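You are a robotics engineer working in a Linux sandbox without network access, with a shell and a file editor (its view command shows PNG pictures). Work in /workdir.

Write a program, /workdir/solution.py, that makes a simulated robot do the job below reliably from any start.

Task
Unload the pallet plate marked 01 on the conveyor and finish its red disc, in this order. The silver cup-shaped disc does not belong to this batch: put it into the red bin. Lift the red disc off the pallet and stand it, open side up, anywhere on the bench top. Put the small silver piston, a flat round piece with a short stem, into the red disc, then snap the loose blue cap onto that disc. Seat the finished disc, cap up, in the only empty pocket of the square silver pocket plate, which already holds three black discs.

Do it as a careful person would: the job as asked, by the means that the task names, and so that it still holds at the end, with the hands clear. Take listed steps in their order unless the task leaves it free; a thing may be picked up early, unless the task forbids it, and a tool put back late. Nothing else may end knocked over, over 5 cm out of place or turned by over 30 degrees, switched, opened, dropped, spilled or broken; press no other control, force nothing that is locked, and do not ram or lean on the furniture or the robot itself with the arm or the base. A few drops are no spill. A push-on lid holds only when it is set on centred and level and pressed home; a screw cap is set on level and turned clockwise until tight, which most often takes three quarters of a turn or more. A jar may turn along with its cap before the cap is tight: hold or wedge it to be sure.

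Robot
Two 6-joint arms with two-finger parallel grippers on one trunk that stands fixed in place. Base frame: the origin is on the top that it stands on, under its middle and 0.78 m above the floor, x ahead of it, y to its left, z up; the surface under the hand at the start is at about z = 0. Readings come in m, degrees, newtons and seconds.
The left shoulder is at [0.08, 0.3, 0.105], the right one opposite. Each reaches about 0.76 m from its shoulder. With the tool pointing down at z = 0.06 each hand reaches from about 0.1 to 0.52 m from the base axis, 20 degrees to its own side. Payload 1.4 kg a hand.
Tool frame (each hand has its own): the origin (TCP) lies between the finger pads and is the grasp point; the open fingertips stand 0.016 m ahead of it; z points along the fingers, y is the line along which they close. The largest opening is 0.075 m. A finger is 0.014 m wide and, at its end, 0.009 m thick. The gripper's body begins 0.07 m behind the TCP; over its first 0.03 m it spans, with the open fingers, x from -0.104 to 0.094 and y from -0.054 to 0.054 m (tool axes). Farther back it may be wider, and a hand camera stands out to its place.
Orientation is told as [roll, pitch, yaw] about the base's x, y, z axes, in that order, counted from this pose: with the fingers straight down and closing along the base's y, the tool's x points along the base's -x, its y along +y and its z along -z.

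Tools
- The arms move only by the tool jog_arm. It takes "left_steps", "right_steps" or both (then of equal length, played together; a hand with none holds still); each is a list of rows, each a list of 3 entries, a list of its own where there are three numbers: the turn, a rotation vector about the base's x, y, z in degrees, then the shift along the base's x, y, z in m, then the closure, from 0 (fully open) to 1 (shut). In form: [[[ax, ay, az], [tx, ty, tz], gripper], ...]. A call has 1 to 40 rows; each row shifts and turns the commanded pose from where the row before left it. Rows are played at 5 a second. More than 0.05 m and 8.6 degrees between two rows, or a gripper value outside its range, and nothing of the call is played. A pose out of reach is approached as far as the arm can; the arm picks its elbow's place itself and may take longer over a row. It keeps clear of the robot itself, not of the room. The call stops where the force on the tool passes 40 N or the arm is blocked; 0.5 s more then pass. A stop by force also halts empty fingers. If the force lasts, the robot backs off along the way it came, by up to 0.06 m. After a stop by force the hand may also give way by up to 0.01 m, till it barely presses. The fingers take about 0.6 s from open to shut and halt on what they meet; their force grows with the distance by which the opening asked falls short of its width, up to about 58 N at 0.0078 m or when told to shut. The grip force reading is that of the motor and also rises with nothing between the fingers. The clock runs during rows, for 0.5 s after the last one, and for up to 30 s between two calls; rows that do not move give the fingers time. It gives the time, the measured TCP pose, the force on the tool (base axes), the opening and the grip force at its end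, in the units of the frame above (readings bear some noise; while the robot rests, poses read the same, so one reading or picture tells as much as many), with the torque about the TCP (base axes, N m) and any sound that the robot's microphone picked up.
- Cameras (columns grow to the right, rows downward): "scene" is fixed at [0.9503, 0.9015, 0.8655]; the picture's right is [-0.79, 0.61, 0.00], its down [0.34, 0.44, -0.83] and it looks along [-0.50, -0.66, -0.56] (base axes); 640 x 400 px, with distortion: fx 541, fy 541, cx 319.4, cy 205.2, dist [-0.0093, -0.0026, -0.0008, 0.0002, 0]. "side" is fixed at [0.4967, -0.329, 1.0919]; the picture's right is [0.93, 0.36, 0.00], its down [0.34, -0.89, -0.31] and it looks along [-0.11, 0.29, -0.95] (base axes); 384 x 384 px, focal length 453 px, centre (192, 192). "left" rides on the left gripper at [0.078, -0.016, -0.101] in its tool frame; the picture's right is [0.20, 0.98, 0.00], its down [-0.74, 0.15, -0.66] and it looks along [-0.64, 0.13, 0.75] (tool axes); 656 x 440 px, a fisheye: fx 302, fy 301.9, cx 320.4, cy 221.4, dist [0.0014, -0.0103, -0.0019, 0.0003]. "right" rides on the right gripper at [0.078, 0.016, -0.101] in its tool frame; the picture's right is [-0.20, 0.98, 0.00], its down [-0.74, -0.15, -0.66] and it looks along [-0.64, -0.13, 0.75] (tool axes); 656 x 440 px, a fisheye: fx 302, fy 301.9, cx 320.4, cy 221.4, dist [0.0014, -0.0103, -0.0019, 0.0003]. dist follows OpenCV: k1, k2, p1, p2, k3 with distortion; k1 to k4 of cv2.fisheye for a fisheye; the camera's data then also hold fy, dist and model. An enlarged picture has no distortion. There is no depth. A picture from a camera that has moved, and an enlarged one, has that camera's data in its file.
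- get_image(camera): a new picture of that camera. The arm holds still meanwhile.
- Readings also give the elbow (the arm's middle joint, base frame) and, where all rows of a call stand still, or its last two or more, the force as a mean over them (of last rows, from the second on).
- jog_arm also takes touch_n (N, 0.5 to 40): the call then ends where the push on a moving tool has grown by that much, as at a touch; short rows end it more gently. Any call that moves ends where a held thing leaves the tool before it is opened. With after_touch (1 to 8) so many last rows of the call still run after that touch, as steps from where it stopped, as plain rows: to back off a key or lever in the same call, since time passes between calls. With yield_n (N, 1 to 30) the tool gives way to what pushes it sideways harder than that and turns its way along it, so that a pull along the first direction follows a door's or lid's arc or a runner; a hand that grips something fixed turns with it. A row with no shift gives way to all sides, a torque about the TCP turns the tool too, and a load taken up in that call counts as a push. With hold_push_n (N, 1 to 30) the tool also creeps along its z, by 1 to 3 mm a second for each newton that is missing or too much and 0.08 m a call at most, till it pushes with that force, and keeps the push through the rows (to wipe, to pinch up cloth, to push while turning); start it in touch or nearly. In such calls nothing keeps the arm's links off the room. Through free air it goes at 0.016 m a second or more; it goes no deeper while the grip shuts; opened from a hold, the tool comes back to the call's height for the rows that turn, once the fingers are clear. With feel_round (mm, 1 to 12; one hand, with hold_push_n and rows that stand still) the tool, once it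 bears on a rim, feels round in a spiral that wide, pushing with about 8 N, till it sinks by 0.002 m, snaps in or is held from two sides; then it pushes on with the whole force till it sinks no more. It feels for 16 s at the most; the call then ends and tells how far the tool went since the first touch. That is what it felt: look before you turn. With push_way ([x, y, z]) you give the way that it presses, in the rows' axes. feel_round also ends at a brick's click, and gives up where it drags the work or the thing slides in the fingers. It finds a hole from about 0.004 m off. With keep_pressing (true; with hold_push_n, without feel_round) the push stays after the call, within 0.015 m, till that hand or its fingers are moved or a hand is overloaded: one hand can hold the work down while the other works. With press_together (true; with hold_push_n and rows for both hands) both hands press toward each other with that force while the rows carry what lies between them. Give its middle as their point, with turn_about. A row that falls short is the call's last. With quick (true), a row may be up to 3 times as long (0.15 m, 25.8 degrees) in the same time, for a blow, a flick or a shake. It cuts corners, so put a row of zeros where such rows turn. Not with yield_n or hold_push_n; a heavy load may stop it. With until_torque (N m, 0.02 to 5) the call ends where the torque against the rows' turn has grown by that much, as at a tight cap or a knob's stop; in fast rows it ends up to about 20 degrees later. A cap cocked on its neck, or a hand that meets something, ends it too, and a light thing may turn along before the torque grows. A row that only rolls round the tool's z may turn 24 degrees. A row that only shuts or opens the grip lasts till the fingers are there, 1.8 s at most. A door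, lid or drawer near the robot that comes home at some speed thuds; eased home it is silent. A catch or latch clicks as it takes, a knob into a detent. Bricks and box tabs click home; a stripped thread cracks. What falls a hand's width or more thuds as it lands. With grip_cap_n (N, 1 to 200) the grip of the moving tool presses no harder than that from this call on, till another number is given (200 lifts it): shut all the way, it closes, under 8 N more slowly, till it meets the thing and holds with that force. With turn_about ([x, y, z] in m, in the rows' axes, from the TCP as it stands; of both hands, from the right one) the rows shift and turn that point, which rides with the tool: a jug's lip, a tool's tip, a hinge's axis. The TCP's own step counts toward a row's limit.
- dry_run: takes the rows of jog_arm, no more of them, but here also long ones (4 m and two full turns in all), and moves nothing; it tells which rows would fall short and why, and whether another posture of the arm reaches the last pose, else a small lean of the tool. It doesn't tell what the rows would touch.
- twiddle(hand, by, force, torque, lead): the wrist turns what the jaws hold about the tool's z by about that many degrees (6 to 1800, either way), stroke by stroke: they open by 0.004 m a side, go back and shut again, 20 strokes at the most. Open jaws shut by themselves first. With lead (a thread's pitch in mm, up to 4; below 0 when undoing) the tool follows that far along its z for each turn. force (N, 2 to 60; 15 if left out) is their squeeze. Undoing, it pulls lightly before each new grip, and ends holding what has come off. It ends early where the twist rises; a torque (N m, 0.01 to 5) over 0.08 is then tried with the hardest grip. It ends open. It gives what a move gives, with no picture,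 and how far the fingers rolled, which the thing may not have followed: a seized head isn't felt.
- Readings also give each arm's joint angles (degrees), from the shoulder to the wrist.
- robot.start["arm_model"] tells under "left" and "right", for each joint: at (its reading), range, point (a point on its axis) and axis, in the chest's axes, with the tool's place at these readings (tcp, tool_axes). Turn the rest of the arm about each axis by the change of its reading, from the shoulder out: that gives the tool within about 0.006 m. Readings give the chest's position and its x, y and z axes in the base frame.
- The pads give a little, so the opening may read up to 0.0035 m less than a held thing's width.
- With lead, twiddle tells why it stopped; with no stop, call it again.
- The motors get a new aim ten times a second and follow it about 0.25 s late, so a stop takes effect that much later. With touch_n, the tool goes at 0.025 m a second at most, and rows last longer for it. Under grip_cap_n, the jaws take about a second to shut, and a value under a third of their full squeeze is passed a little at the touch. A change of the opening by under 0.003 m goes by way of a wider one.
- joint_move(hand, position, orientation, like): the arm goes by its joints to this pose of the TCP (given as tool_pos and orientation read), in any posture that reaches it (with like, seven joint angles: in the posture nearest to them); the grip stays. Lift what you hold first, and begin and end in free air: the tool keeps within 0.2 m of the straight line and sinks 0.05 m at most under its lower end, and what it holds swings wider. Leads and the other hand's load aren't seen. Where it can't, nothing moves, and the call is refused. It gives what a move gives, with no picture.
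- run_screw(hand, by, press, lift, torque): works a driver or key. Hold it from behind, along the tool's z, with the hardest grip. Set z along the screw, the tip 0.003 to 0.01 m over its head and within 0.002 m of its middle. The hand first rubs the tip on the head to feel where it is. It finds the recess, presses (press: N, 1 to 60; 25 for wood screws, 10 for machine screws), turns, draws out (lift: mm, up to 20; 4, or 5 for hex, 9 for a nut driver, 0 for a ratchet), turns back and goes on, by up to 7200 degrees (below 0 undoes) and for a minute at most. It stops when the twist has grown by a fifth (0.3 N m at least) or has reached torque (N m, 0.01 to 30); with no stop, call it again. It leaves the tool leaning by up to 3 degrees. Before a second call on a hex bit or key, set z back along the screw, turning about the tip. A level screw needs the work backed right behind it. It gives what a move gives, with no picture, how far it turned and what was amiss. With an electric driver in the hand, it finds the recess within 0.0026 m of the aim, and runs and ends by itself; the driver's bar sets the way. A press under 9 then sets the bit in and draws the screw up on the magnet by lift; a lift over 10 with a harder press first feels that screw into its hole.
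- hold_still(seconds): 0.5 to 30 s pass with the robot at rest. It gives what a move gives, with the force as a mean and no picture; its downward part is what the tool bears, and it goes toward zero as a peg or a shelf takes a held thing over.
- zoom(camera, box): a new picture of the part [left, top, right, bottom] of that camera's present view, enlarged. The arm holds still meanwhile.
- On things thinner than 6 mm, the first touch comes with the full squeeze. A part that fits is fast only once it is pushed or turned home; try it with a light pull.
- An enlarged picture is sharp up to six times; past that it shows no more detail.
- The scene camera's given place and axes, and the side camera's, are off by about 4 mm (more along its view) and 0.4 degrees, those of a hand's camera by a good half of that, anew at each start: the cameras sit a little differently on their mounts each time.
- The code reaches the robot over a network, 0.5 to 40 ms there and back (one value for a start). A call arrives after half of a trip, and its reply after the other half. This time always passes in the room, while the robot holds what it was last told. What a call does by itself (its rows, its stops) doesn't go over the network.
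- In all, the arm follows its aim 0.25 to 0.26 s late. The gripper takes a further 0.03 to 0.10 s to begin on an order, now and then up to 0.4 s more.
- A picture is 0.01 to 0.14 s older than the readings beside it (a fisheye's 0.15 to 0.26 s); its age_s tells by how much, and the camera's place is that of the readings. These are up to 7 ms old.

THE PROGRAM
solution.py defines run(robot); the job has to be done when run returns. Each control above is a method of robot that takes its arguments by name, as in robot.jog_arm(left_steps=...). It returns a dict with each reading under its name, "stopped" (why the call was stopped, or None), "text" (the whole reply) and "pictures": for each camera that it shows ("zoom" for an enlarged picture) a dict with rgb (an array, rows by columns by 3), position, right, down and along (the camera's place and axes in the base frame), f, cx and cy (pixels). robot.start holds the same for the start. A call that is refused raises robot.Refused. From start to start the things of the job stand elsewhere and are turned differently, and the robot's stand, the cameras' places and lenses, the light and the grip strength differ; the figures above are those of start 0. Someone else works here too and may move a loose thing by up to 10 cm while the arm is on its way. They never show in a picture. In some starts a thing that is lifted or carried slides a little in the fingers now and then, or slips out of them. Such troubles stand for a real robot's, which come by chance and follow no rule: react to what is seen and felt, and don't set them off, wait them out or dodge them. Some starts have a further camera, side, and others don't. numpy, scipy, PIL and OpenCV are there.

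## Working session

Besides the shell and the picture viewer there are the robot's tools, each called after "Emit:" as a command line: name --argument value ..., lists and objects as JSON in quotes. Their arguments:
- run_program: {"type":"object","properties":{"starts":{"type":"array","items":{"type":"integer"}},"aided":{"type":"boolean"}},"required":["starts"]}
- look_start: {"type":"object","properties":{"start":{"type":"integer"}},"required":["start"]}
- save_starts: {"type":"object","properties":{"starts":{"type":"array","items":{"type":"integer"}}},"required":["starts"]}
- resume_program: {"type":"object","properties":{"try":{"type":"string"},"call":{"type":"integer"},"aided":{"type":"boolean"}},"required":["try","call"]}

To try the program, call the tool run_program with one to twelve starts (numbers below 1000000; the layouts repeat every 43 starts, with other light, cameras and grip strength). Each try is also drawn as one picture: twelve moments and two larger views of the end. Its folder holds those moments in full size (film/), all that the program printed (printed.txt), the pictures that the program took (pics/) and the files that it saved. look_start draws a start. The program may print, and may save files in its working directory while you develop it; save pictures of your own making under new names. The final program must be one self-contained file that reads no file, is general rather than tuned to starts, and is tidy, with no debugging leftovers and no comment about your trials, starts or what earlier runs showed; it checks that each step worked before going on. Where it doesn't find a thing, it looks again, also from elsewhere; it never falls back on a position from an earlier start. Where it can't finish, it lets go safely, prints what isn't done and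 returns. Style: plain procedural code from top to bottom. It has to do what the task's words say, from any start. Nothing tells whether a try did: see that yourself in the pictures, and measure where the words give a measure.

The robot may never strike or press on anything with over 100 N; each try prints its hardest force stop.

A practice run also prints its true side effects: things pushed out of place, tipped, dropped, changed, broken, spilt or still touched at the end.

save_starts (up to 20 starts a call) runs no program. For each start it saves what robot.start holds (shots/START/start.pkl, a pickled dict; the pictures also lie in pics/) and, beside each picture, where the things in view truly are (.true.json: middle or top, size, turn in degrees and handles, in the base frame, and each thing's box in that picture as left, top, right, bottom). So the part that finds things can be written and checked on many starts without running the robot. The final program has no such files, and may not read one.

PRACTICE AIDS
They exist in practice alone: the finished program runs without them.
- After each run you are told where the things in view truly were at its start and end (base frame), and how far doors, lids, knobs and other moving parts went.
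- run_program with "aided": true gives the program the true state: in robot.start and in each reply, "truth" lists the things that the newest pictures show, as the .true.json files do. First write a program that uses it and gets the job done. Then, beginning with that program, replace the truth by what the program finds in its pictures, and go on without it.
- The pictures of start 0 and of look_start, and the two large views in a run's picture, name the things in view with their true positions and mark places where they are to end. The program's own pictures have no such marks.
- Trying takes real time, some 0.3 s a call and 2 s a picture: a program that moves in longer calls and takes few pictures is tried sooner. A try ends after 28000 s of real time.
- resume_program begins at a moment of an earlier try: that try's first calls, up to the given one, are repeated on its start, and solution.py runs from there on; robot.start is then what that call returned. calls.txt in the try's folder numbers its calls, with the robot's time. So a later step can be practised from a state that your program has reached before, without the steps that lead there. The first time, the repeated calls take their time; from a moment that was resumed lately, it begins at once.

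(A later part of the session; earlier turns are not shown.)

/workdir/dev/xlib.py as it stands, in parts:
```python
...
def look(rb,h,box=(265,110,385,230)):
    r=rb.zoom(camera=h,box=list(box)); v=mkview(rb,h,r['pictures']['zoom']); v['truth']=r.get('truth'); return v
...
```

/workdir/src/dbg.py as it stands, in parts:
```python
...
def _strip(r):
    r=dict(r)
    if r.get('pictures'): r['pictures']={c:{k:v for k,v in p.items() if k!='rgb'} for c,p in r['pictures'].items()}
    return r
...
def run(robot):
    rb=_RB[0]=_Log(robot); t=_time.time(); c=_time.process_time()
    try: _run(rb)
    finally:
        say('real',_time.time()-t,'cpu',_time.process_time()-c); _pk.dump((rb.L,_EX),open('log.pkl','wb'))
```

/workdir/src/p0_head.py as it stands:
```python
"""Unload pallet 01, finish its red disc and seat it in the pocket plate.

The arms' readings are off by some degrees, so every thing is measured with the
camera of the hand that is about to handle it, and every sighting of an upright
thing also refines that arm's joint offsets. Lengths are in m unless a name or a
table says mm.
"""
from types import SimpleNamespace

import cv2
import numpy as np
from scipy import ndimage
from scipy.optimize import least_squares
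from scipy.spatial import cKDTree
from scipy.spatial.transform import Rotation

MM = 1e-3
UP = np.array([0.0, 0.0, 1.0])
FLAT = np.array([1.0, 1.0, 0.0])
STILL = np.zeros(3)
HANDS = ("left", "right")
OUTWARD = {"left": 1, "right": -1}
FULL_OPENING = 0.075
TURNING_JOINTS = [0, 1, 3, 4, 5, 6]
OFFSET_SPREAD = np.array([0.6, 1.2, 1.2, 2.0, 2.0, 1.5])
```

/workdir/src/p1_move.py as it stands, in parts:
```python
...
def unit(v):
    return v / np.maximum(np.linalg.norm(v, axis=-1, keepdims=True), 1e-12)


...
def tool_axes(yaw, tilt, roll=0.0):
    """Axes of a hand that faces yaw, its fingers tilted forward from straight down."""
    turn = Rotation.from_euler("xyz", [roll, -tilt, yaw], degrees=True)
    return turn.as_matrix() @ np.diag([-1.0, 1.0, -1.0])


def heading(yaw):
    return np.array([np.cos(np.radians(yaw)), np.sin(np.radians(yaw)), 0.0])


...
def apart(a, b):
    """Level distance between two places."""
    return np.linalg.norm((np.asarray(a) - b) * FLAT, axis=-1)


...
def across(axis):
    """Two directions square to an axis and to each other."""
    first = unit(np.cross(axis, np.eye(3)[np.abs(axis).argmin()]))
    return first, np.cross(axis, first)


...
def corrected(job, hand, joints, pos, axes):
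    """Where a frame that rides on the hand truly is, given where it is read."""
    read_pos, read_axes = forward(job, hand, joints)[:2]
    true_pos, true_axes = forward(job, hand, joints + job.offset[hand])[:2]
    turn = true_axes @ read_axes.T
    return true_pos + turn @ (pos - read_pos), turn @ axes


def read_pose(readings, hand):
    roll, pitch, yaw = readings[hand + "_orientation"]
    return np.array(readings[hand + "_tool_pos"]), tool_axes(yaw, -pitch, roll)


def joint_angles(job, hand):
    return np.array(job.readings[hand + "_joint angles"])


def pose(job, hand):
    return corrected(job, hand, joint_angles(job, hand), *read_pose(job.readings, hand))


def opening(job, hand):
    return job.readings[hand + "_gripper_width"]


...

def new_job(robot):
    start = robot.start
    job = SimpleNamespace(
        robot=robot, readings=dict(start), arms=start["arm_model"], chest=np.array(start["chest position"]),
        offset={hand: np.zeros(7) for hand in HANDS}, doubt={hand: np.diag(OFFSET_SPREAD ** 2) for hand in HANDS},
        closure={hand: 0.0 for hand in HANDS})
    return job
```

View /workdir/tmp/a.png

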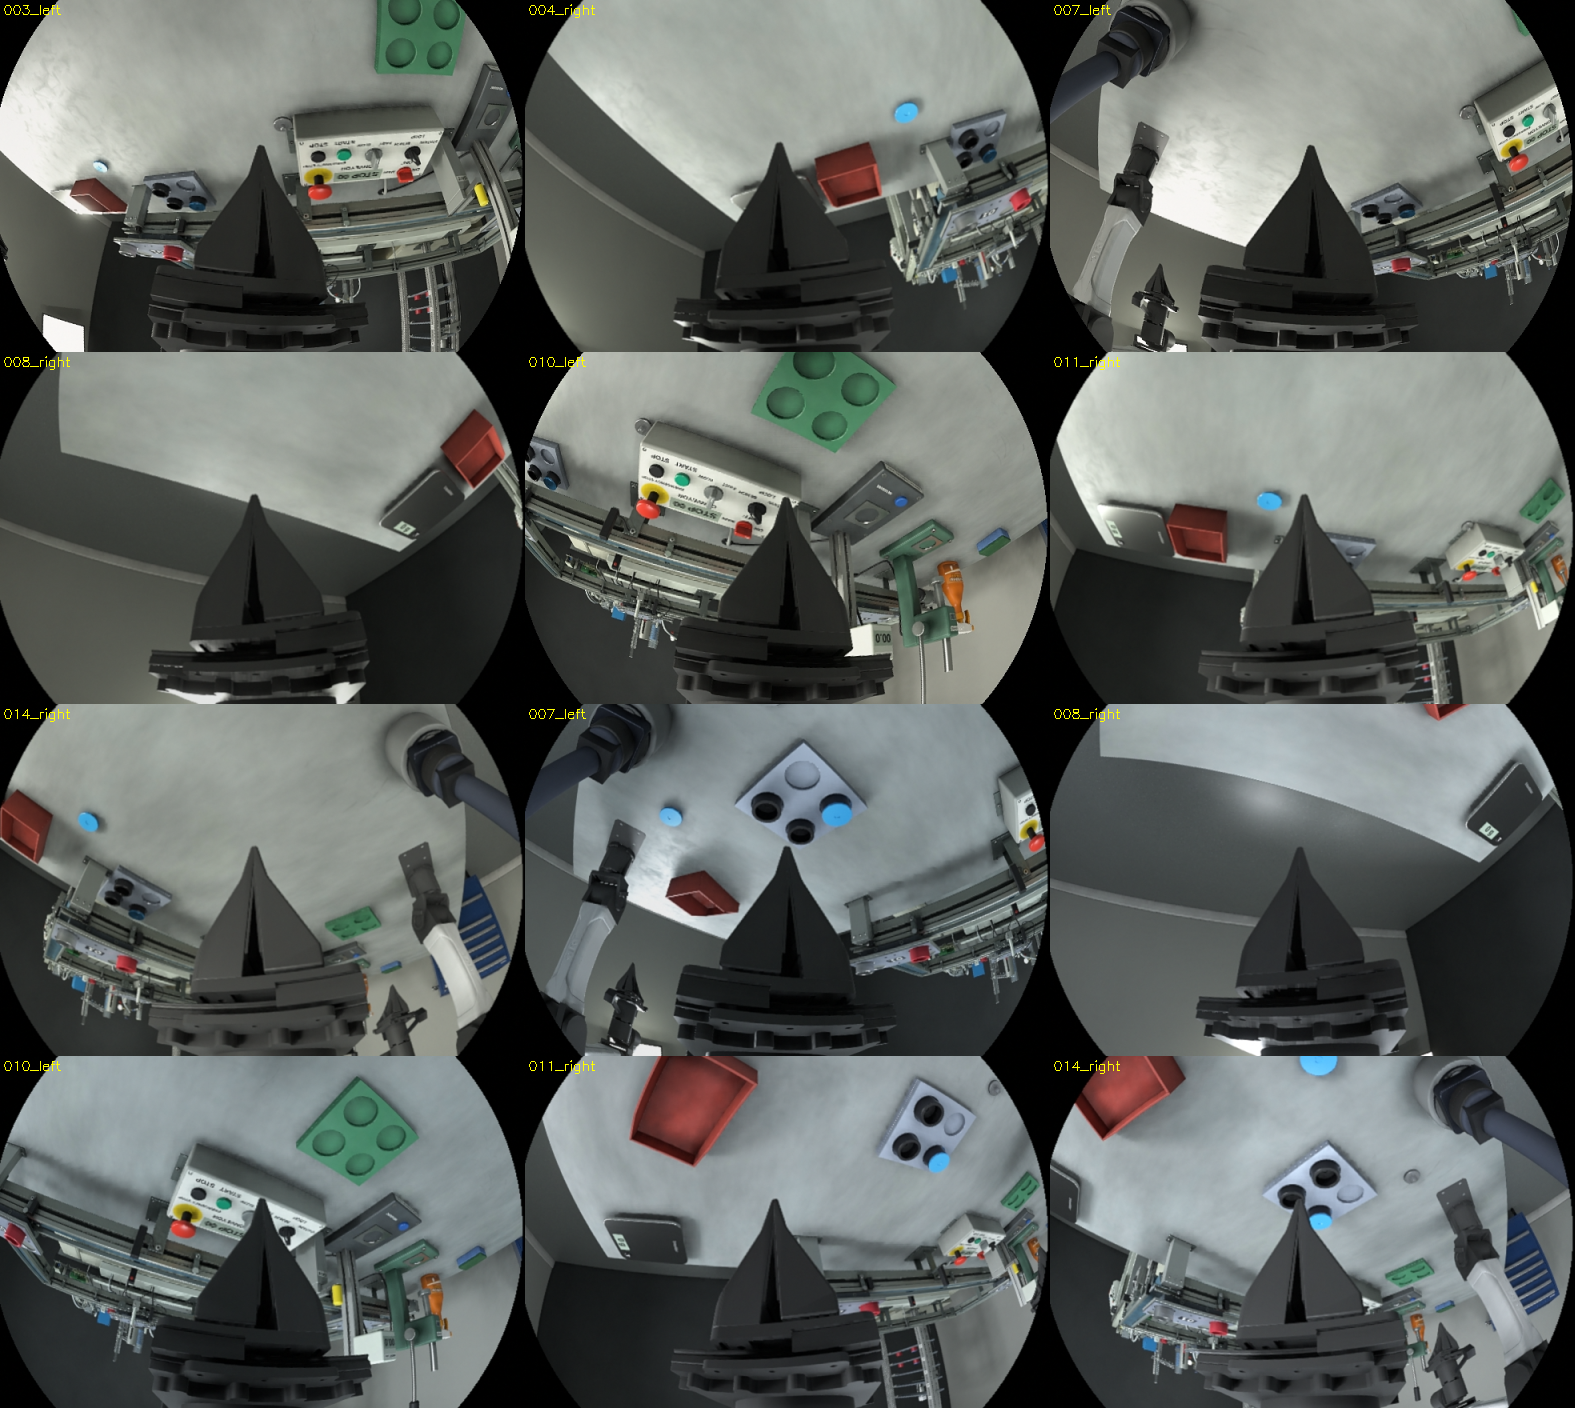

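```bash
cd /workdir/src; cat > p2_see.py <<'E'


# ---------------------------------------------------------------- pictures

def project(view, points):
    """Pixels at which a view shows these places."""
    x, y, z = np.moveaxis((points - view.eye) @ view.axes, -1, 0)
    if view.fisheye is None:
        scale = 1 / np.maximum(z, 1e-3)
    else:
        radius = np.hypot(x, y) + 1e-12
        angle = np.arctan2(radius, z)
        scale = angle * np.polyval(view.fisheye, angle * angle) / radius
    return np.stack([x * scale, y * scale], -1) * view.focal + view.centre


def rays(view, pixels):
    """Directions in which a wide view's pixels look."""
    flat = (pixels - view.centre) / view.focal
    radius = np.linalg.norm(flat, axis=-1, keepdims=True)
    angle = radius
    for _ in range(3):
        angle = radius / np.polyval(view.fisheye, angle * angle)
    return np.concatenate([unit(flat) * np.sin(angle), np.cos(angle)], -1) @ view.axes.T


def look_up(image, pixels):
    """The image's values at the nearest pixels; those outside get the border's."""
    index = np.clip(np.rint(pixels).astype(int), 0, [image.shape[1] - 1, image.shape[0] - 1])
    return image[index[..., 1], index[..., 0]]


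def channels(rgb, blur):
    """Brightness, redness and blueness on a log scale, so that steps do not depend on the light."""
    log = np.log(cv2.GaussianBlur(rgb.astype(np.float32), (0, 0), blur) + 12)
    return np.dstack([log.mean(2), log[..., 0] - log[..., 1], log[..., 2] - log[..., 1]])


def slopes_of(rgb, blur):
    image = channels(rgb, blur)
    return np.stack([cv2.Sobel(image, -1, 1, 0), cv2.Sobel(image, -1, 0, 1)], 2) / 4


def hide(view, points):
    """Mark what lies behind the hull of these places as not to be used."""
    hull = cv2.convexHull(np.clip(project(view, points), -3000, 3000).astype(np.int32))
    cv2.fillConvexPoly(view.usable, hull, 0)


def drum(foot, axis, radius, low, high):
    """Points on the two rims of a cylinder, whose sizes are in mm."""
    first, second = across(axis)
    angles = np.linspace(0, 2 * np.pi, 24)[:, None]
    ring = radius * (np.cos(angles) * first + np.sin(angles) * second)
    return foot + MM * np.vstack([ring + low * axis, ring + high * axis])


def camera_pose(picture):
    axes = Rotation.from_matrix(np.array([picture["right"], picture["down"], picture["along"]]).T)
    return np.array(picture["position"]), axes.as_matrix()


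def place_view(job, view):
    """Set a view's camera and hand to where they were, by the latest joint offsets."""
    view.eye, view.axes = corrected(job, view.hand, view.joints, *view.read)
    mount_pos, mount_axes = job.mount[view.hand]
    view.tool_axes = view.axes @ mount_axes.T
    view.tool_pos = view.eye - view.tool_axes @ mount_pos
    return view


def make_view(job, hand, picture):
    view = SimpleNamespace(
        hand=hand, rgb=picture["rgb"], joints=joint_angles(job, hand), read=camera_pose(picture),
        focal=np.array([picture["f"], picture.get("fy", picture["f"])]), centre=np.array([picture["cx"], picture["cy"]]),
        fisheye=np.r_[1, picture["dist"]][::-1] if picture.get("model") == "fisheye" else None)
    place_view(job, view)
    view.usable = np.pad(np.ones(np.subtract(view.rgb.shape[:2], 6), np.uint8), 3)
    if view.fisheye is not None:
        rows, columns = np.indices(view.usable.shape)
        view.usable[np.hypot(columns - view.centre[0], rows - view.centre[1]) > LENS_ANGLE * view.focal[0]] = 0
    half = opening(job, hand) / MM / 2
    for side in (1, -1):
        for pair in zip(FINGER_COVER, FINGER_COVER[1:]):
            corners = [[x, side * (half + y), z] for z, front, back, thick in pair for x in (front, back) for y in (-1, thick)]
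            hide(view, view.tool_pos + MM * np.array(corners) @ view.tool_axes.T)
    hide(view, view.tool_pos + MM * np.array([[x, y, -66] for x in (-106, 12) for y in range(-75, 76, 15)]) @ view.tool_axes.T)
    return view


def wide_view(job, hand):
    view = make_view(job, hand, job.robot.get_image(camera=hand)["pictures"][hand])
    view.slopes = slopes_of(view.rgb, 1.1)
    view.bare = bare_bench(view)
    return view


def close_view(job, hand, middle, radius):
    """An enlarged picture of the ball of this radius round middle; None where the camera does not see it."""
    lens = job.lens[hand]
    pos, axes = pose(job, hand)
    lens.eye, lens.axes = pos + axes @ job.mount[hand][0], axes @ job.mount[hand][1]
    pixel, size = project(lens, middle), np.array(lens.rgb.shape[1::-1])
    if not look_up(np.pad(np.ones(size[::-1] - 8), 4), pixel):
        return None
    half = np.clip(radius * lens.focal[0] / np.linalg.norm(middle - lens.eye), 45, 150)
    pixel = np.clip(pixel, half, size - half)
    box = [int(edge) for edge in np.r_[pixel - half, pixel + half]]
    return make_view(job, hand, job.robot.zoom(camera=hand, box=box)["pictures"]["zoom"])


def bare_bench(view):
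    """Which pixels of a wide view show empty bench: those of large smooth patches."""
    edges = np.linalg.norm(view.slopes, axis=(2, 3)) > 0.055
    count, specks, stats, _ = cv2.connectedComponentsWithStats(edges.astype(np.uint8))
    edges &= (stats[:, cv2.CC_STAT_AREA] > 25)[specks]
    smooth = cv2.erode((~edges & (view.usable > 0)).astype(np.uint8), np.ones((3, 3)))
    count, patches = cv2.connectedComponents(smooth, connectivity=4)
    near = CELLS[apart(CELLS, view.eye) < 2 * view.eye[2]]
    areas = np.bincount(look_up(patches, project(view, near)), minlength=count) * CELL ** 2
    areas[0] = 0
    return cv2.dilate((areas >= max(1e-3, min(0.03, areas.max())))[patches].astype(np.uint8), np.ones((5, 5))) & view.usable


# ------------------------------------------------------------ round things

def round_shape(radius, height, arcs, sides=()):
    """Edge points of a turned part, in mm from the middle of its foot.

    An arc is (radius, height, from, to, rounding, step), its angles counted from the side that
    faces the camera; a side is (radius, from, to, step). step is how the picture's channels
    change across that edge, going outward.
    """
    rows = [(r, z, np.radians(angle), 0, rounding, *step) for r, z, first, last, rounding, step in arcs
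            for angle in np.linspace(first, last, max(4, int((last - first) * r / 80)))]
    rows += [(r, z, 0, side, 0, *step) for r, low, high, step in sides
             for side in (1, -1) for z in np.arange(low, high, 1.5)]
    return SimpleNamespace(radius=radius, height=height, edges=np.array(rows))


ANY, RED, BLUE, DARK, LIGHT = (0, 0, 0), (0, -1, 0), (0, 0.7, -0.7), (1, 0, 0), (-1, 0, 0)
SHAPES = {
    "red disc": round_shape(20, 25, [(19, 1, -80, 80, 1, RED), (19, 24, 100, 260, 1, RED), (16, 24, -70, 70, -1, DARK)],
                            [(19.95, 3, 23, RED)]),
    "red disc on the pallet": round_shape(20, 25, [(19, 24, 95, 265, 1, RED), (16, 24, -70, 70, -1, DARK)],
                                          [(19.95, 7, 23, RED)]),
    "silver disc on the pallet": round_shape(20, 25, [(19, 24, 95, 265, 1, ANY), (16, 24, -70, 70, -1, ANY),
                                                      (22, 4, -80, 80, 0, ANY)], [(19.95, 7, 23, ANY)]),
    "cap": round_shape(20, 8, [(19.95, 4.2, -80, 80, 0, BLUE), (19, 7, 100, 260, 1, BLUE)]),
    "piston": round_shape(15, 16, [(13.75, 3.1, -90, 90, 1, DARK), (14.45, 3.8, -70, 70, 0, LIGHT),
                                   (13.45, 5.1, 110, 250, 1, ANY)], [(3.7, 8, 15, ANY)]),
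    "pocket": round_shape(22, 7, [(22, 7, -180, 176, 0, ANY)]),
}


def outline(view, edges, foot, axis):
    """Pixels of a shape's edge points, and their outward normals, for one foot or for many."""
    radius, height, angle, side, rounding = edges[:, :5].T[..., None]
    foot = foot[..., None, :]
    toward = view.eye - foot - ((view.eye - foot) @ axis)[..., None] * axis
    angle = angle + side * np.arccos(np.minimum(1, MM * radius / np.linalg.norm(toward, axis=-1, keepdims=True)))
    toward = unit(toward)
    sideways = np.cross(axis, toward)
    cos, sin = np.cos(angle), np.sin(angle)
    points = foot + MM * (height * axis + radius * (cos * toward + sin * sideways))
    tangents = np.where(side, side * axis, cos * sideways - sin * toward)
    points += MM * rounding * unit(np.cross(tangents, view.eye - points))
    pixels = project(view, points)
    return pixels, unit(project(view, points + 1e-4 * tangents) - pixels)[..., ::-1] * [-1, 1]


def response(steps, wanted):
    """How strongly steps in the channels go the way that is wanted; any way counts where none is."""
    return np.where(wanted.any(-1), (steps * wanted).sum(-1), np.linalg.norm(steps, axis=-1))


def scan(view, slopes, edges, feet, axis):
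    """How well a shape's outline lies on the picture's edges, for each of many places."""
    scores = []
    for some in np.array_split(feet, len(feet) // 2000 + 1):
        pixels, normals = outline(view, edges, some, axis)
        slope, normals = look_up(slopes, pixels), normals[..., None]
        over = response(slope[..., 0, :] * normals[..., 0, :] + slope[..., 1, :] * normals[..., 1, :], edges[:, 5:])
        along = np.linalg.norm(slope[..., 0, :] * normals[..., 1, :] - slope[..., 1, :] * normals[..., 0, :], axis=-1)
        worth = over / (np.abs(over) + 0.05) - 0.6 * along / (along + 0.05)
        scores.append((worth * look_up(view.usable, pixels)).mean(1))
    return np.concatenate(scores)


def peaks(feet, scores, count, least):
    """The best few places that lie apart, with their scores."""
    found, scores = [], scores.copy()
    while len(found) < count and len(scores) and scores.max() > least:
        best = scores.argmax()
        found.append((feet[best], scores[best]))
        scores[apart(feet, feet[best]) < 0.03] = -1
    return found


def candidates(view, shape, height, wanted, count=3):
    """Places at about this height where a wide view seems to show the shape; its middle lies on a wanted pixel."""
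    pixels = 2 * np.argwhere((wanted & (view.usable > 0))[::2, ::2])[:, ::-1]
    looks = rays(view, pixels)
    looks = looks[looks[:, 2] < -0.1]
    middle = MM * shape.height / 2
    ranges = (height + middle - view.eye[2]) / looks[:, 2:]
    looks, ranges = looks[ranges[:, 0] < 0.7], ranges[ranges[:, 0] < 0.7]
    stretches = (0.8, 0.9, 1, 1.1, 1.25) if height > 0.1 else (0.92, 1, 1.08)
    feet = np.vstack([view.eye + looks * ranges * stretch - middle * UP for stretch in stretches])
    return peaks(feet, scan(view, view.slopes, shape.edges[::4], feet, UP), count, 0.15)
E
cat >> p0_head.py <<'E'

LENS_ANGLE = 1.04
# Cuts through a finger, generous enough to mask it in pictures: z, front x, back x, thickness (mm).
FINGER_COVER = [(18, -8, 9, 5), (-12, -32, 9, 11), (-60, -80, 10, 30), (-70, -106, 10, 36)]

CELL = 0.004
CELLS = np.stack(np.meshgrid(np.arange(-0.1, 0.8, CELL), np.arange(-0.9, 0.9, CELL), [0.0], indexing="ij"), -1)[:, :, 0]
E
python - <<'E'
s=open('/workdir/src/p1_move.py').read()
s=s[:s.index('\n\ndef new_job')]
open('/workdir/src/p1_move.py','w').write(s)
E
cat > p9_job.py <<'E'


def new_job(robot):
    start = robot.start
    job = SimpleNamespace(
        robot=robot, readings=dict(start), arms=start["arm_model"], chest=np.array(start["chest position"]),
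        offset={}, doubt={}, closure={}, mount={}, lens={})
    for hand in HANDS:
        job.offset[hand], job.doubt[hand], job.closure[hand] = np.zeros(7), np.diag(OFFSET_SPREAD ** 2), 0.0
        pos, axes = read_pose(start, hand)
        eye, facing = camera_pose(start["pictures"][hand])
        job.mount[hand] = (eye - pos) @ axes, axes.T @ facing
        job.lens[hand] = make_view(job, hand, start["pictures"][hand])
    return job
E
cat > ../dev/off.py <<'E'
import pickle,glob,json,os,time,sys
for _f in sorted(glob.glob('/workdir/src/p*.py')): exec(compile(open(_f).read(),_f,'exec'))
def say(*a): pass
def keep(*a,**k): pass
def truth(s):
    T={}
    for f in glob.glob(f'/workdir/shots/{s%43}/pics/*.true.json'):
        for t in json.load(open(f))['things']:
            p=np.array(t.get('centre',t.get('top'))); n=t['name']
            if n=='piston': T['piston']=p*FLAT
            if 'second pocket' in n: T['pocket']=p; T['cap']=p*FLAT+[-.097,-.193,0]
            if n=='rejects bin': T['bin']=p*FLAT; T['binyaw']=t['yaw']
            if n=='disc' and p[2]>.1: T.setdefault('d',[]).append(p*FLAT+.149*UP)
    d=sorted(T.pop('d'),key=lambda p:p[1]); T['silver']=d[0]; T['red']=d[-1]
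    return T
def load(run):
    """yields (call, job-with-readings, hand, picture)"""
    L,EX=pickle.load(open(run+'/log.pkl','rb')); files=sorted(glob.glob(run+'/pics/*.png')); st=dict(L[0][2]); st['pictures']=dict(st['pictures'])
    if 'arm_model' not in st: st=pickle.load(open(f"/workdir/shots/{int(run.split('start')[1])%43}/start.pkl",'rb'))
    else:
        for c in HANDS: st['pictures'][c]=dict(st['pictures'][c],rgb=cv2.imread(run+f'/pics/000_{c}.png')[:,:,::-1])
    job=new_job(SimpleNamespace(start=st)); files=[f for f in files if not os.path.basename(f).startswith('000_')]; out=[]; i=0
    for n,(name,k,r) in enumerate(L):
        if n==0: continue
        job.readings.update({a:b for a,b in r.items() if a.startswith(('left','right'))})
        if name in('get_image','zoom'):
            f=files[i]; i+=1
            if k['camera'] in HANDS:
                pic=dict(list(r['pictures'].values())[0],rgb=cv2.imread(f)[:,:,::-1].copy())
                v=make_view(job,k['camera'],pic); v.call=n; v.file=f; v.truth=r.get('truth'); out.append(v)
    return job,out,L,EX
def wide(v):
    v.slopes=slopes_of(v.rgb,1.1); v.bare=bare_bench(v); return v
def tile(ims,cols,out,sc=1):
    ims=[cv2.resize(i,None,fx=sc,fy=sc,interpolation=cv2.INTER_AREA) if sc!=1 else i for i in ims]
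    H=max(i.shape[0] for i in ims);W=max(i.shape[1] for i in ims)
    ims=[cv2.copyMakeBorder(i,0,H-i.shape[0],0,W-i.shape[1],0) for i in ims]
    while len(ims)%cols: ims.append(np.zeros_like(ims[0]))
    cv2.imwrite('/workdir/tmp/'+out,np.vstack([np.hstack(ims[i:i+cols]) for i in range(0,len(ims),cols)]))
def mm(v): return np.round(np.asarray(v)*1e3).astype(int).tolist()
E
cd /workdir; cat > tmp/t.py <<'E'
exec(open('dev/off.py').read())
ims=[]
for s,idx in ((3,(0,1,2,4)),(27,(0,1,3,6)),(36,(0,1,5,6)),(9,(0,2,5,6))):
    job,V,L,EX=load(f'runs/015_start{s}')
    for i in idx:
        v=wide(V[i]); im=v.rgb[:,:,::-1].copy(); im[v.bare>0,1]=255; im[v.usable==0,2]=160; ims.append(im)
tile(ims,4,'a.png',.62)
E
python tmp/t.py
```

```text
(no output)
```

View /workdir/tmp/a.png

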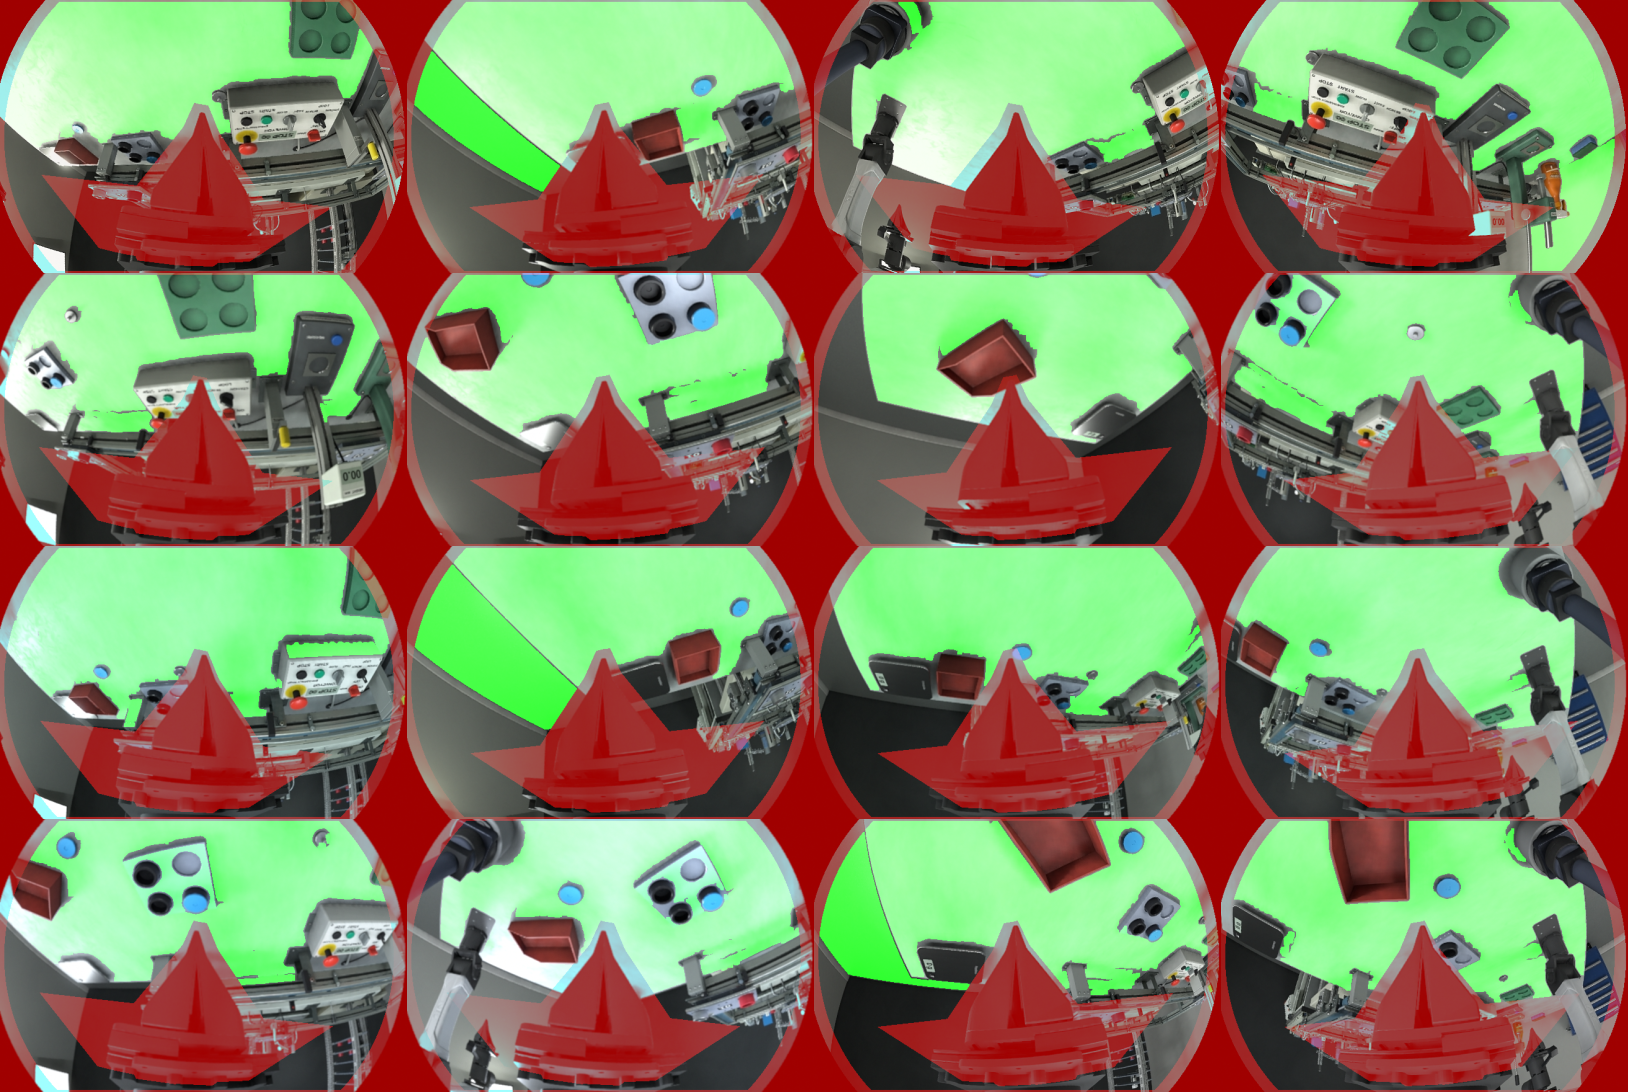

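```bash
cd /workdir; python - <<'E'
s=open('src/p2_see.py').read()
s=s.replace("[[x, y, -66] for x in (-106, 12) for y in range(-75, 76, 15)]","[[x, y, -68] for x in (-106, 0) for y in range(-50, 51, 20)]")
s=s.replace("> 0.055","> 0.05").replace("np.ones((3, 3)))\n    count, patches","np.ones((5, 5)))\n    count, patches").replace(".astype(np.uint8), np.ones((5, 5))) & view.usable",".astype(np.uint8), np.ones((7, 7))) & view.usable")
open('src/p2_see.py','w').write(s)
s=open('src/p0_head.py').read().replace("LENS_ANGLE = 1.04","LENS_ANGLE = 1.07");open('src/p0_head.py','w').write(s)
E
cat > tmp/t.py <<'E'
exec(open('dev/off.py').read())
for s in (3,27,36,9,20,38):
    job,V,L,EX=load(f'runs/015_start{s}'); T=truth(s); print('== ',s)
    R={}
    for v in V:
        wide(v); C=channels(v.rgb,1.5); C-=np.median(C[v.bare>0],0); nb=v.bare==0
        for k,sh,h,w in (('red','red disc on the pallet',.149,C[...,1]>.35),('cap','cap',0,C[...,2]-C[...,1]>.25),('piston','piston',0,nb&(np.abs(C[...,1:]).max(2)<.2)),('pocket','pocket',.008,(np.abs(C[...,1])<.2)&(C[...,0]>-1.2)&(cv2.dilate((np.linalg.norm(v.slopes,axis=(2,3))>.05).astype(np.uint8),np.ones((41,41)))>0))):
            t=time.time(); c=candidates(v,SHAPES[sh],h,w)
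            R.setdefault(k,[]).append(v.hand[0]+':'+' '.join(f"{'*' if apart(p,T[k])<.045 else ''}{sc*100:.0f}" for p,sc in c)+f' ({time.time()-t:.1f})')
    for k in R: print(k.ljust(7),' | '.join(R[k]))
E
python tmp/t.py
```

```text
==  3
red     l:16 (0.1) | r:*47 47 46 (0.1) | l:*20 19 19 (0.0) | r:28 24 20 (0.1) | l:18 (0.1) | r:28 26 23 (0.2) | r:*42 40 38 (0.1)
cap     l:41 41 37 (0.0) | r:*65 59 45 (0.0) | l:49 48 47 (0.0) | r: (0.0) | l:45 45 43 (0.0) | r:*61 *41 32 (0.0) | r:*60 *58 46 (0.0)
piston  l:25 21 21 (0.7) | r:26 16 (0.2) | l:20 18 16 (0.5) | r:20 17 (0.2) | l:17 16 16 (0.8) | r:25 *21 19 (0.4) | r:18 17 16 (0.6)
pocket  l:58 55 *52 (1.1) | r:*45 43 *41 (0.9) | l:56 53 51 (1.3) | r:45 44 43 (1.1) | l:58 *52 52 (1.7) | r:44 43 42 (0.8) | r:45 44 44 (1.2)
==  27
red     l:*45 39 33 (0.0) | r:52 *51 49 (0.3) | l:24 24 21 (0.0) | r: (0.2) | l: (0.1) | r:26 26 24 (0.0) | r:*50 *47 36 (0.0)
cap     l:35 35 32 (0.0) | r:56 49 *28 (0.0) | l:17 (0.0) | r: (0.0) | l:30 29 29 (0.0) | r:61 53 24 (0.0) | r:59 30 (0.0)
piston  l:*15 (0.9) | r:16 (0.4) | l:15 (0.7) | r: (0.4) | l:19 18 (0.7) | r:25 18 16 (0.5) | r:23 *19 15 (0.6)
pocket  l:55 53 53 (1.9) | r:70 65 55 (1.4) | l:53 52 52 (1.3) | r:46 44 44 (1.0) | l:59 55 55 (1.3) | r:*59 52 52 (1.1) | r:57 *56 54 (1.2)
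==  36
red     l:27 18 17 (0.1) | r:26 21 17 (0.1) | l:50 49 42 (0.0) | r: (0.0) | l:50 *42 35 (0.0) | r:21 21 19 (0.2) | r:40 *38 32 (0.1)
cap     l:55 *54 *53 (0.0) | r:*64 *62 46 (0.0) | l:32 26 19 (0.0) | r: (0.0) | l:51 50 49 (0.0) | r:49 49 49 (0.0) | r:*62 *55 52 (0.0)
piston  l:27 21 17 (0.3) | r:19 (0.3) | l: (0.4) | r:22 (0.3) | l:23 *17 16 (0.5) | r:20 *20 (0.4) | r:30 *16 *16 (0.6)
pocket  l:54 50 50 (0.8) | r:49 46 45 (1.1) | l:*46 42 42 (1.0) | r:44 42 41 (1.2) | l:56 53 50 (1.5) | r:49 47 46 (0.9) | r:48 46 46 (1.2)
==  9
red     l:27 20 (0.2) | r: (0.0) | l:50 *47 *43 (0.1) | r: (0.0) | l:53 *50 *44 (0.0) | r:44 43 41 (0.4) | r:15 (0.4)
cap     l:*62 60 46 (0.0) | r: (0.0) | l:*65 55 45 (0.0) | r: (0.0) | l:54 41 35 (0.1) | r:*60 52 50 (0.0) | r:*60 *54 (0.0)
piston  l:21 17 *16 (0.4) | r:16 (0.3) | l:17 17 16 (0.5) | r:17 (0.2) | l:15 *15 (0.5) | r:19 18 15 (0.3) | r:22 19 18 (0.5)
pocket  l:*58 58 57 (1.2) | r:43 42 41 (0.9) | l:*58 54 49 (1.2) | r:43 43 42 (1.0) | l:54 48 47 (1.5) | r:*54 53 *51 (1.4) | r:*49 *47 45 (1.5)
==  20
red     l:32 19 (0.1) | r:30 29 26 (0.3) | l:48 *44 *36 (0.1) | r: (0.0) | l:*48 48 *35 (0.0) | r:16 (0.5) | r:20 (0.2)
cap     l:59 41 19 (0.0) | r: (0.0) | l:60 *55 49 (0.0) | r: (0.0) | l:36 28 23 (0.0) | r:60 54 (0.0) | r:*32 (0.0)
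piston  l:24 15 (0.8) | r: (0.3) | l:17 15 (0.7) | r:25 18 (0.2) | l:18 (0.7) | r:20 *17 15 (0.6) | r:*27 *24 (0.7)
pocket  l:*65 57 56 (1.3) | r:45 45 45 (1.1) | l:*63 58 55 (1.7) | r:41 41 41 (1.1) | l:60 54 47 (1.5) | r:62 60 56 (1.6) | r:60 *53 45 (1.7)
==  38
red     l:30 23 (0.1) | r:26 24 (0.2) | l:50 49 *43 (0.1) | r: (0.0) | l:21 18 16 (0.0) | r:23 20 (0.1) | r:25 23 23 (0.2)
cap     l:*62 27 19 (0.0) | r: (0.0) | l:57 *55 50 (0.0) | r: (0.0) | l:55 46 46 (0.0) | r:*63 52 52 (0.0) | r:*63 (0.0)
piston  l:22 20 19 (0.7) | r:16 (0.3) | l: (0.6) | r:21 (0.2) | l:25 15 (0.7) | r:*24 21 19 (0.4) | r:*19 16 (0.5)
pocket  l:57 56 56 (1.7) | r:42 41 41 (1.0) | l:*59 53 51 (1.6) | r:42 42 42 (0.8) | l:63 58 57 (1.2) | r:51 51 *50 (1.1) | r:46 44 44 (1.2)
```

```bash
cd /workdir; python - <<'E'
s=open('src/p2_see.py').read()
s=s[:s.index('def peaks(')]
s=s.replace('''    view.bare = bare_bench(view)
    return view
''','''    view.bare = bare_bench(view)
    view.colour = channels(view.rgb, 1.0)
    view.colour -= np.median(view.colour[(view.bare if view.bare.any() else view.usable) > 0], 0)
    return view
''')
open('src/p2_see.py','w').write(s)
E
cat > src/p3_spot.py <<'E'
# ------------------------------------------- first sightings in a wide view

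def ring(radius, count=24):
    return radius * np.array([heading(yaw) for yaw in np.arange(count) * 360 / count])


def on_level(view, wanted, height, reach=0.6):
    """Where every other one of the wanted pixels meets the level at this height."""
    looks = rays(view, 2 * np.argwhere((wanted & (view.usable > 0))[::2, ::2])[:, ::-1])
    drop = view.eye[2] - height
    looks = looks[looks[:, 2] < -abs(drop) / reach]
    return view.eye - looks * drop / looks[:, 2:]


def peaks(places, scores, least):
    """The best few places that lie apart."""
    found, scores = [], scores.copy()
    while len(found) < 3 and len(scores) and scores.max() > least:
        found.append(places[scores.argmax()])
        keep('peak', score=scores.max())
        scores[apart(places, found[-1]) < 0.04] = -1
    return found


def coloured_places(view, wanted, shape, height):
    """Feet of the coloured patches whose size puts them near this height, the nearest to it first."""
    count, patches, stats, middles = cv2.connectedComponentsWithStats((wanted & (view.usable > 0)).astype(np.uint8))
    found = []
    for (_, _, wide, tall, area), middle in zip(stats[1:], middles[1:]):
        look = rays(view, middle)
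        if area < 120 or area < 0.45 * wide * tall or look[2] > -0.1:
            continue
        angle = np.arccos(look @ view.axes[:, 2])
        face = np.pi * shape.radius ** 2 * -look[2] + 1.6 * shape.radius * shape.height * np.hypot(*look[:2])
        distance = MM * view.focal[0] * np.sqrt(face / (area * np.sinc(angle / np.pi)))
        foot = view.eye + distance * look - MM * shape.height / 2 * UP
        if abs(foot[2] - height) < 0.02 + 0.08 * distance and distance < 0.65:
            found.append(foot)
    return sorted(found, key=lambda foot: abs(foot[2] - height))


def grey_places(view, radius, height):
    """Feet of small round things without colour that stand mostly clear on the bench."""
    middles = on_level(view, (view.bare == 0) & (np.abs(view.colour[..., 1:]).max(2) < 0.25), MM * height)
    clear = look_up(view.bare, project(view, middles[:, None] + ring(MM * (1.2 * radius + 9)))).mean(1)
    filled = 1 - look_up(view.bare, project(view, middles[:, None] + ring(MM * 0.6 * radius, 8))).mean(1)
    likely = (clear > 0.35) & (filled > 0.7)
    rim = round_shape(radius, 0, [(radius, 0, -180, 172, 0, ANY)]).edges[::2]
    scores = scan(view, view.slopes, rim, middles[likely], UP) + 0.3 * clear[likely]
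    return peaks(middles[likely] * FLAT, scores, 0.5)


def pocket_places(view):
    """Floors of the round pockets that make a square with three dark discs."""
    dark = cv2.blur(((view.colour[..., 0] < -0.9) | (view.colour[..., 2] - view.colour[..., 1] > 0.7)).astype(np.float32), (11, 11))
    rims = on_level(view, (dark < 0.3) & (np.abs(view.colour[..., 1]) < 0.25)
                    & (ndimage.minimum_filter(view.bare, 45) == 0), PLATE_TOP)
    beside = look_up(dark, project(view, rims[:, None] + ring(POCKET_PITCH) + 0.012 * UP))
    opposite = look_up(dark, project(view, rims[:, None] + ring(POCKET_PITCH * 2 ** 0.5) + 0.012 * UP))
    square = np.minimum(opposite, np.minimum(np.roll(beside, 3, 1), np.roll(beside, -3, 1))).max(1)
    likely = (square > 0.4) & (beside.mean(1) < 0.45)
    floors = rims[likely] * FLAT + POCKET_FLOOR * UP
    return peaks(floors, scan(view, view.slopes, SHAPES["pocket"].edges[::4], floors, UP) + 0.2 * square[likely], 0.5)
E
cat >> src/p0_head.py <<'E'

PALLET_SEAT = 0.149
PLATE_TOP, POCKET_FLOOR, POCKET_PITCH = 0.015, 0.008, 0.066
E
cat >> dev/off.py <<'E'
def wide(v):
    v.slopes=slopes_of(v.rgb,1.1); v.bare=bare_bench(v); v.colour=channels(v.rgb,1.0); v.colour-=np.median(v.colour[(v.bare if v.bare.any() else v.usable)>0],0); return v
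E
cat > tmp/t.py <<'E'
exec(open('dev/off.py').read())
S=[]
def keep(tag,score): S.append(score)
for s in (3,27,36,9,20,38):
    job,V,L,EX=load(f'runs/015_start{s}'); T=truth(s); print('== ',s)
    R={}
    for v in V:
        wide(v); C=v.colour
        for k,f in (('red',lambda:coloured_places(v,C[...,1]>.4,SHAPES['red disc'],.149)),('cap',lambda:coloured_places(v,C[...,2]-C[...,1]>.3,SHAPES['cap'],0)),('piston',lambda:grey_places(v,14.5,3)),('pocket',lambda:pocket_places(v))):
            t=time.time(); S.clear(); c=f()
            R.setdefault(k,[]).append(v.hand[0]+':'+' '.join(f"{'*' if apart(p,T[k])<.05 else ''}{S[i]*100 if S else p[2]*1000:.0f}" for i,p in enumerate(c))+(f' ({time.time()-t:.1f})' if time.time()-t>.5 else ''))
    for k in R: print(k.ljust(7),' | '.join(R[k]))
E
python tmp/t.py
```

```text
==  3
red     l:153 | r:*170 177 | l:115 | r:173 | l:183 | r:174 | r:160 *160
cap     l: | r:*15 40 | l: | r: | l:5 | r:*12 | r:*-2 31
piston  l:65 *58 | r:52 | l:*58 58 | r: | l:*61 51 | r:52 | r:54 53
pocket  l:*66 | r:*60 | l:*64 54 52 | r:59 51 | l:*68 | r: | r:*61 56
==  27
red     l: | r:*154 177 | l:153 | r: | l: | r: | r:*128
cap     l:18 | r: | l: | r: | l: | r:41 | r:28
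piston  l:*76 | r:60 52 | l:*74 72 53 | r: | l: | r:*70 53 | r:*88 77
pocket  l:66 55 54 | r: | l:*62 54 | r: | l:58 51 | r:*79 52 51 | r:*81
==  36
red     l:179 | r:171 | l:*190 | r: | l:*134 123 197 | r:168 | r:*137 164
cap     l:*5 | r:*-4 8 | l: | r: | l:18 | r:19 | r:*-3 26
piston  l:56 54 54 | r:52 | l:*60 54 52 | r: | l:*76 53 53 | r:*74 | r:*57 53 53
pocket  l: | r:51 50 | l:56 | r:54 53 | l:*59 | r:63 | r:*53 51
==  9
red     l:174 | r: | l:*139 180 | r: | l:*141 | r:*162 168 | r:
cap     l:*4 37 | r: | l:*3 37 | r: | l:33 | r:*4 46 | r:*7
piston  l:76 75 *73 | r:51 | l:74 66 56 | r: | l:*98 64 55 | r:52 52 | r:52
pocket  l:*80 | r:52 52 | l:*78 50 | r:52 51 | l: | r:*70 52 | r:50
==  20
red     l:172 | r:164 | l:*141 170 | r: | l:151 *137 | r: | r:155
cap     l: | r: | l:*-18 42 | r: | l: | r:27 | r:
piston  l:53 52 51 | r:54 | l:72 57 56 | r: | l:51 | r: | r:*85
pocket  l:*79 50 50 | r: | l:*84 55 | r:52 50 | l:50 | r:*72 56 | r:*72
==  38
red     l:174 | r: | l:*149 152 | r: | l: | r:172 | r:
cap     l:*-15 | r: | l:*-12 37 | r: | l:25 | r:*1 43 | r:*8
piston  l:69 57 *55 | r:53 51 | l:66 60 55 | r:54 | l:72 51 | r:54 | r:52 50
pocket  l:*77 | r: | l:*77 55 | r:55 52 | l:*80 | r:*68 62 | r:53
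```

```bash
cd /workdir; cat > tmp/t.py <<'E'
exec(open('dev/off.py').read())
for s in (3,27,36,9,20,38):
    job,V,L,EX=load(f'runs/015_start{s}'); T=truth(s); o=[]
    for v in V:
        wide(v); C=v.colour
        for p in coloured_places(v,C[...,1]>.4,SHAPES['red disc'],.149):
            c=look_up(cv2.blur(C,(7,7)),project(v,p+.012*UP))
            o.append(f"{'*' if apart(p,T['red'])<.05 else ''}{mm(p)} {c[0]:.1f},{c[1]:.2f},{c[2]:.2f}")
    print(s,' | '.join(o))
E
python tmp/t.py
```

```text
3 [320, -4, 153] -0.9,0.55,-0.06 | *[561, -59, 170] -0.5,1.06,0.14 | [316, -328, 177] -0.7,0.76,-0.09 | [648, -80, 115] -0.9,0.98,0.12 | [297, -380, 173] -0.7,0.75,-0.09 | [292, 592, 183] -0.5,0.62,-0.92 | [301, -272, 174] -0.8,0.74,-0.09 | [276, -242, 160] -0.7,0.73,-0.09 | *[545, -42, 160] -0.6,1.06,0.14
27 *[554, -237, 154] -0.7,1.04,0.14 | [185, -409, 177] -0.7,0.74,-0.09 | [135, -112, 153] -0.8,0.64,-0.08 | *[574, -250, 128] -0.8,1.03,0.13
36 [294, 73, 179] -0.8,0.64,-0.07 | [305, -291, 171] -0.5,0.79,-0.08 | *[535, 63, 190] -0.7,1.06,0.13 | *[571, 64, 134] -0.7,1.05,0.13 | [380, 916, 123] -0.5,0.44,-0.44 | [333, 790, 197] -0.4,0.63,-0.88 | [295, -244, 168] -0.8,0.75,-0.08 | *[591, 40, 137] -0.6,1.05,0.14 | [265, -219, 164] -0.7,0.75,-0.09
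9 [175, 100, 174] -0.7,0.74,-0.08 | *[568, 147, 139] -0.7,1.06,0.14 | [139, 78, 180] -0.6,0.69,-0.07 | *[558, 140, 141] -0.7,1.05,0.14 | *[533, 160, 162] -0.6,1.03,0.14 | [191, -196, 168] -0.5,0.63,-0.04
20 [192, 51, 172] -0.7,0.57,-0.06 | [226, -315, 164] -0.4,0.72,-0.07 | *[563, 56, 141] -0.9,0.97,0.13 | [156, 20, 170] -0.5,0.54,-0.04 | [358, 794, 151] -0.5,0.63,-0.89 | *[565, 38, 137] -0.8,0.96,0.13 | [189, -226, 155] -0.5,0.73,-0.08
38 [261, 128, 174] -0.6,0.73,-0.08 | *[563, 14, 149] -0.9,1.01,0.12 | [258, 85, 152] -0.5,0.71,-0.07 | [267, -168, 172] -0.5,0.68,-0.07
```

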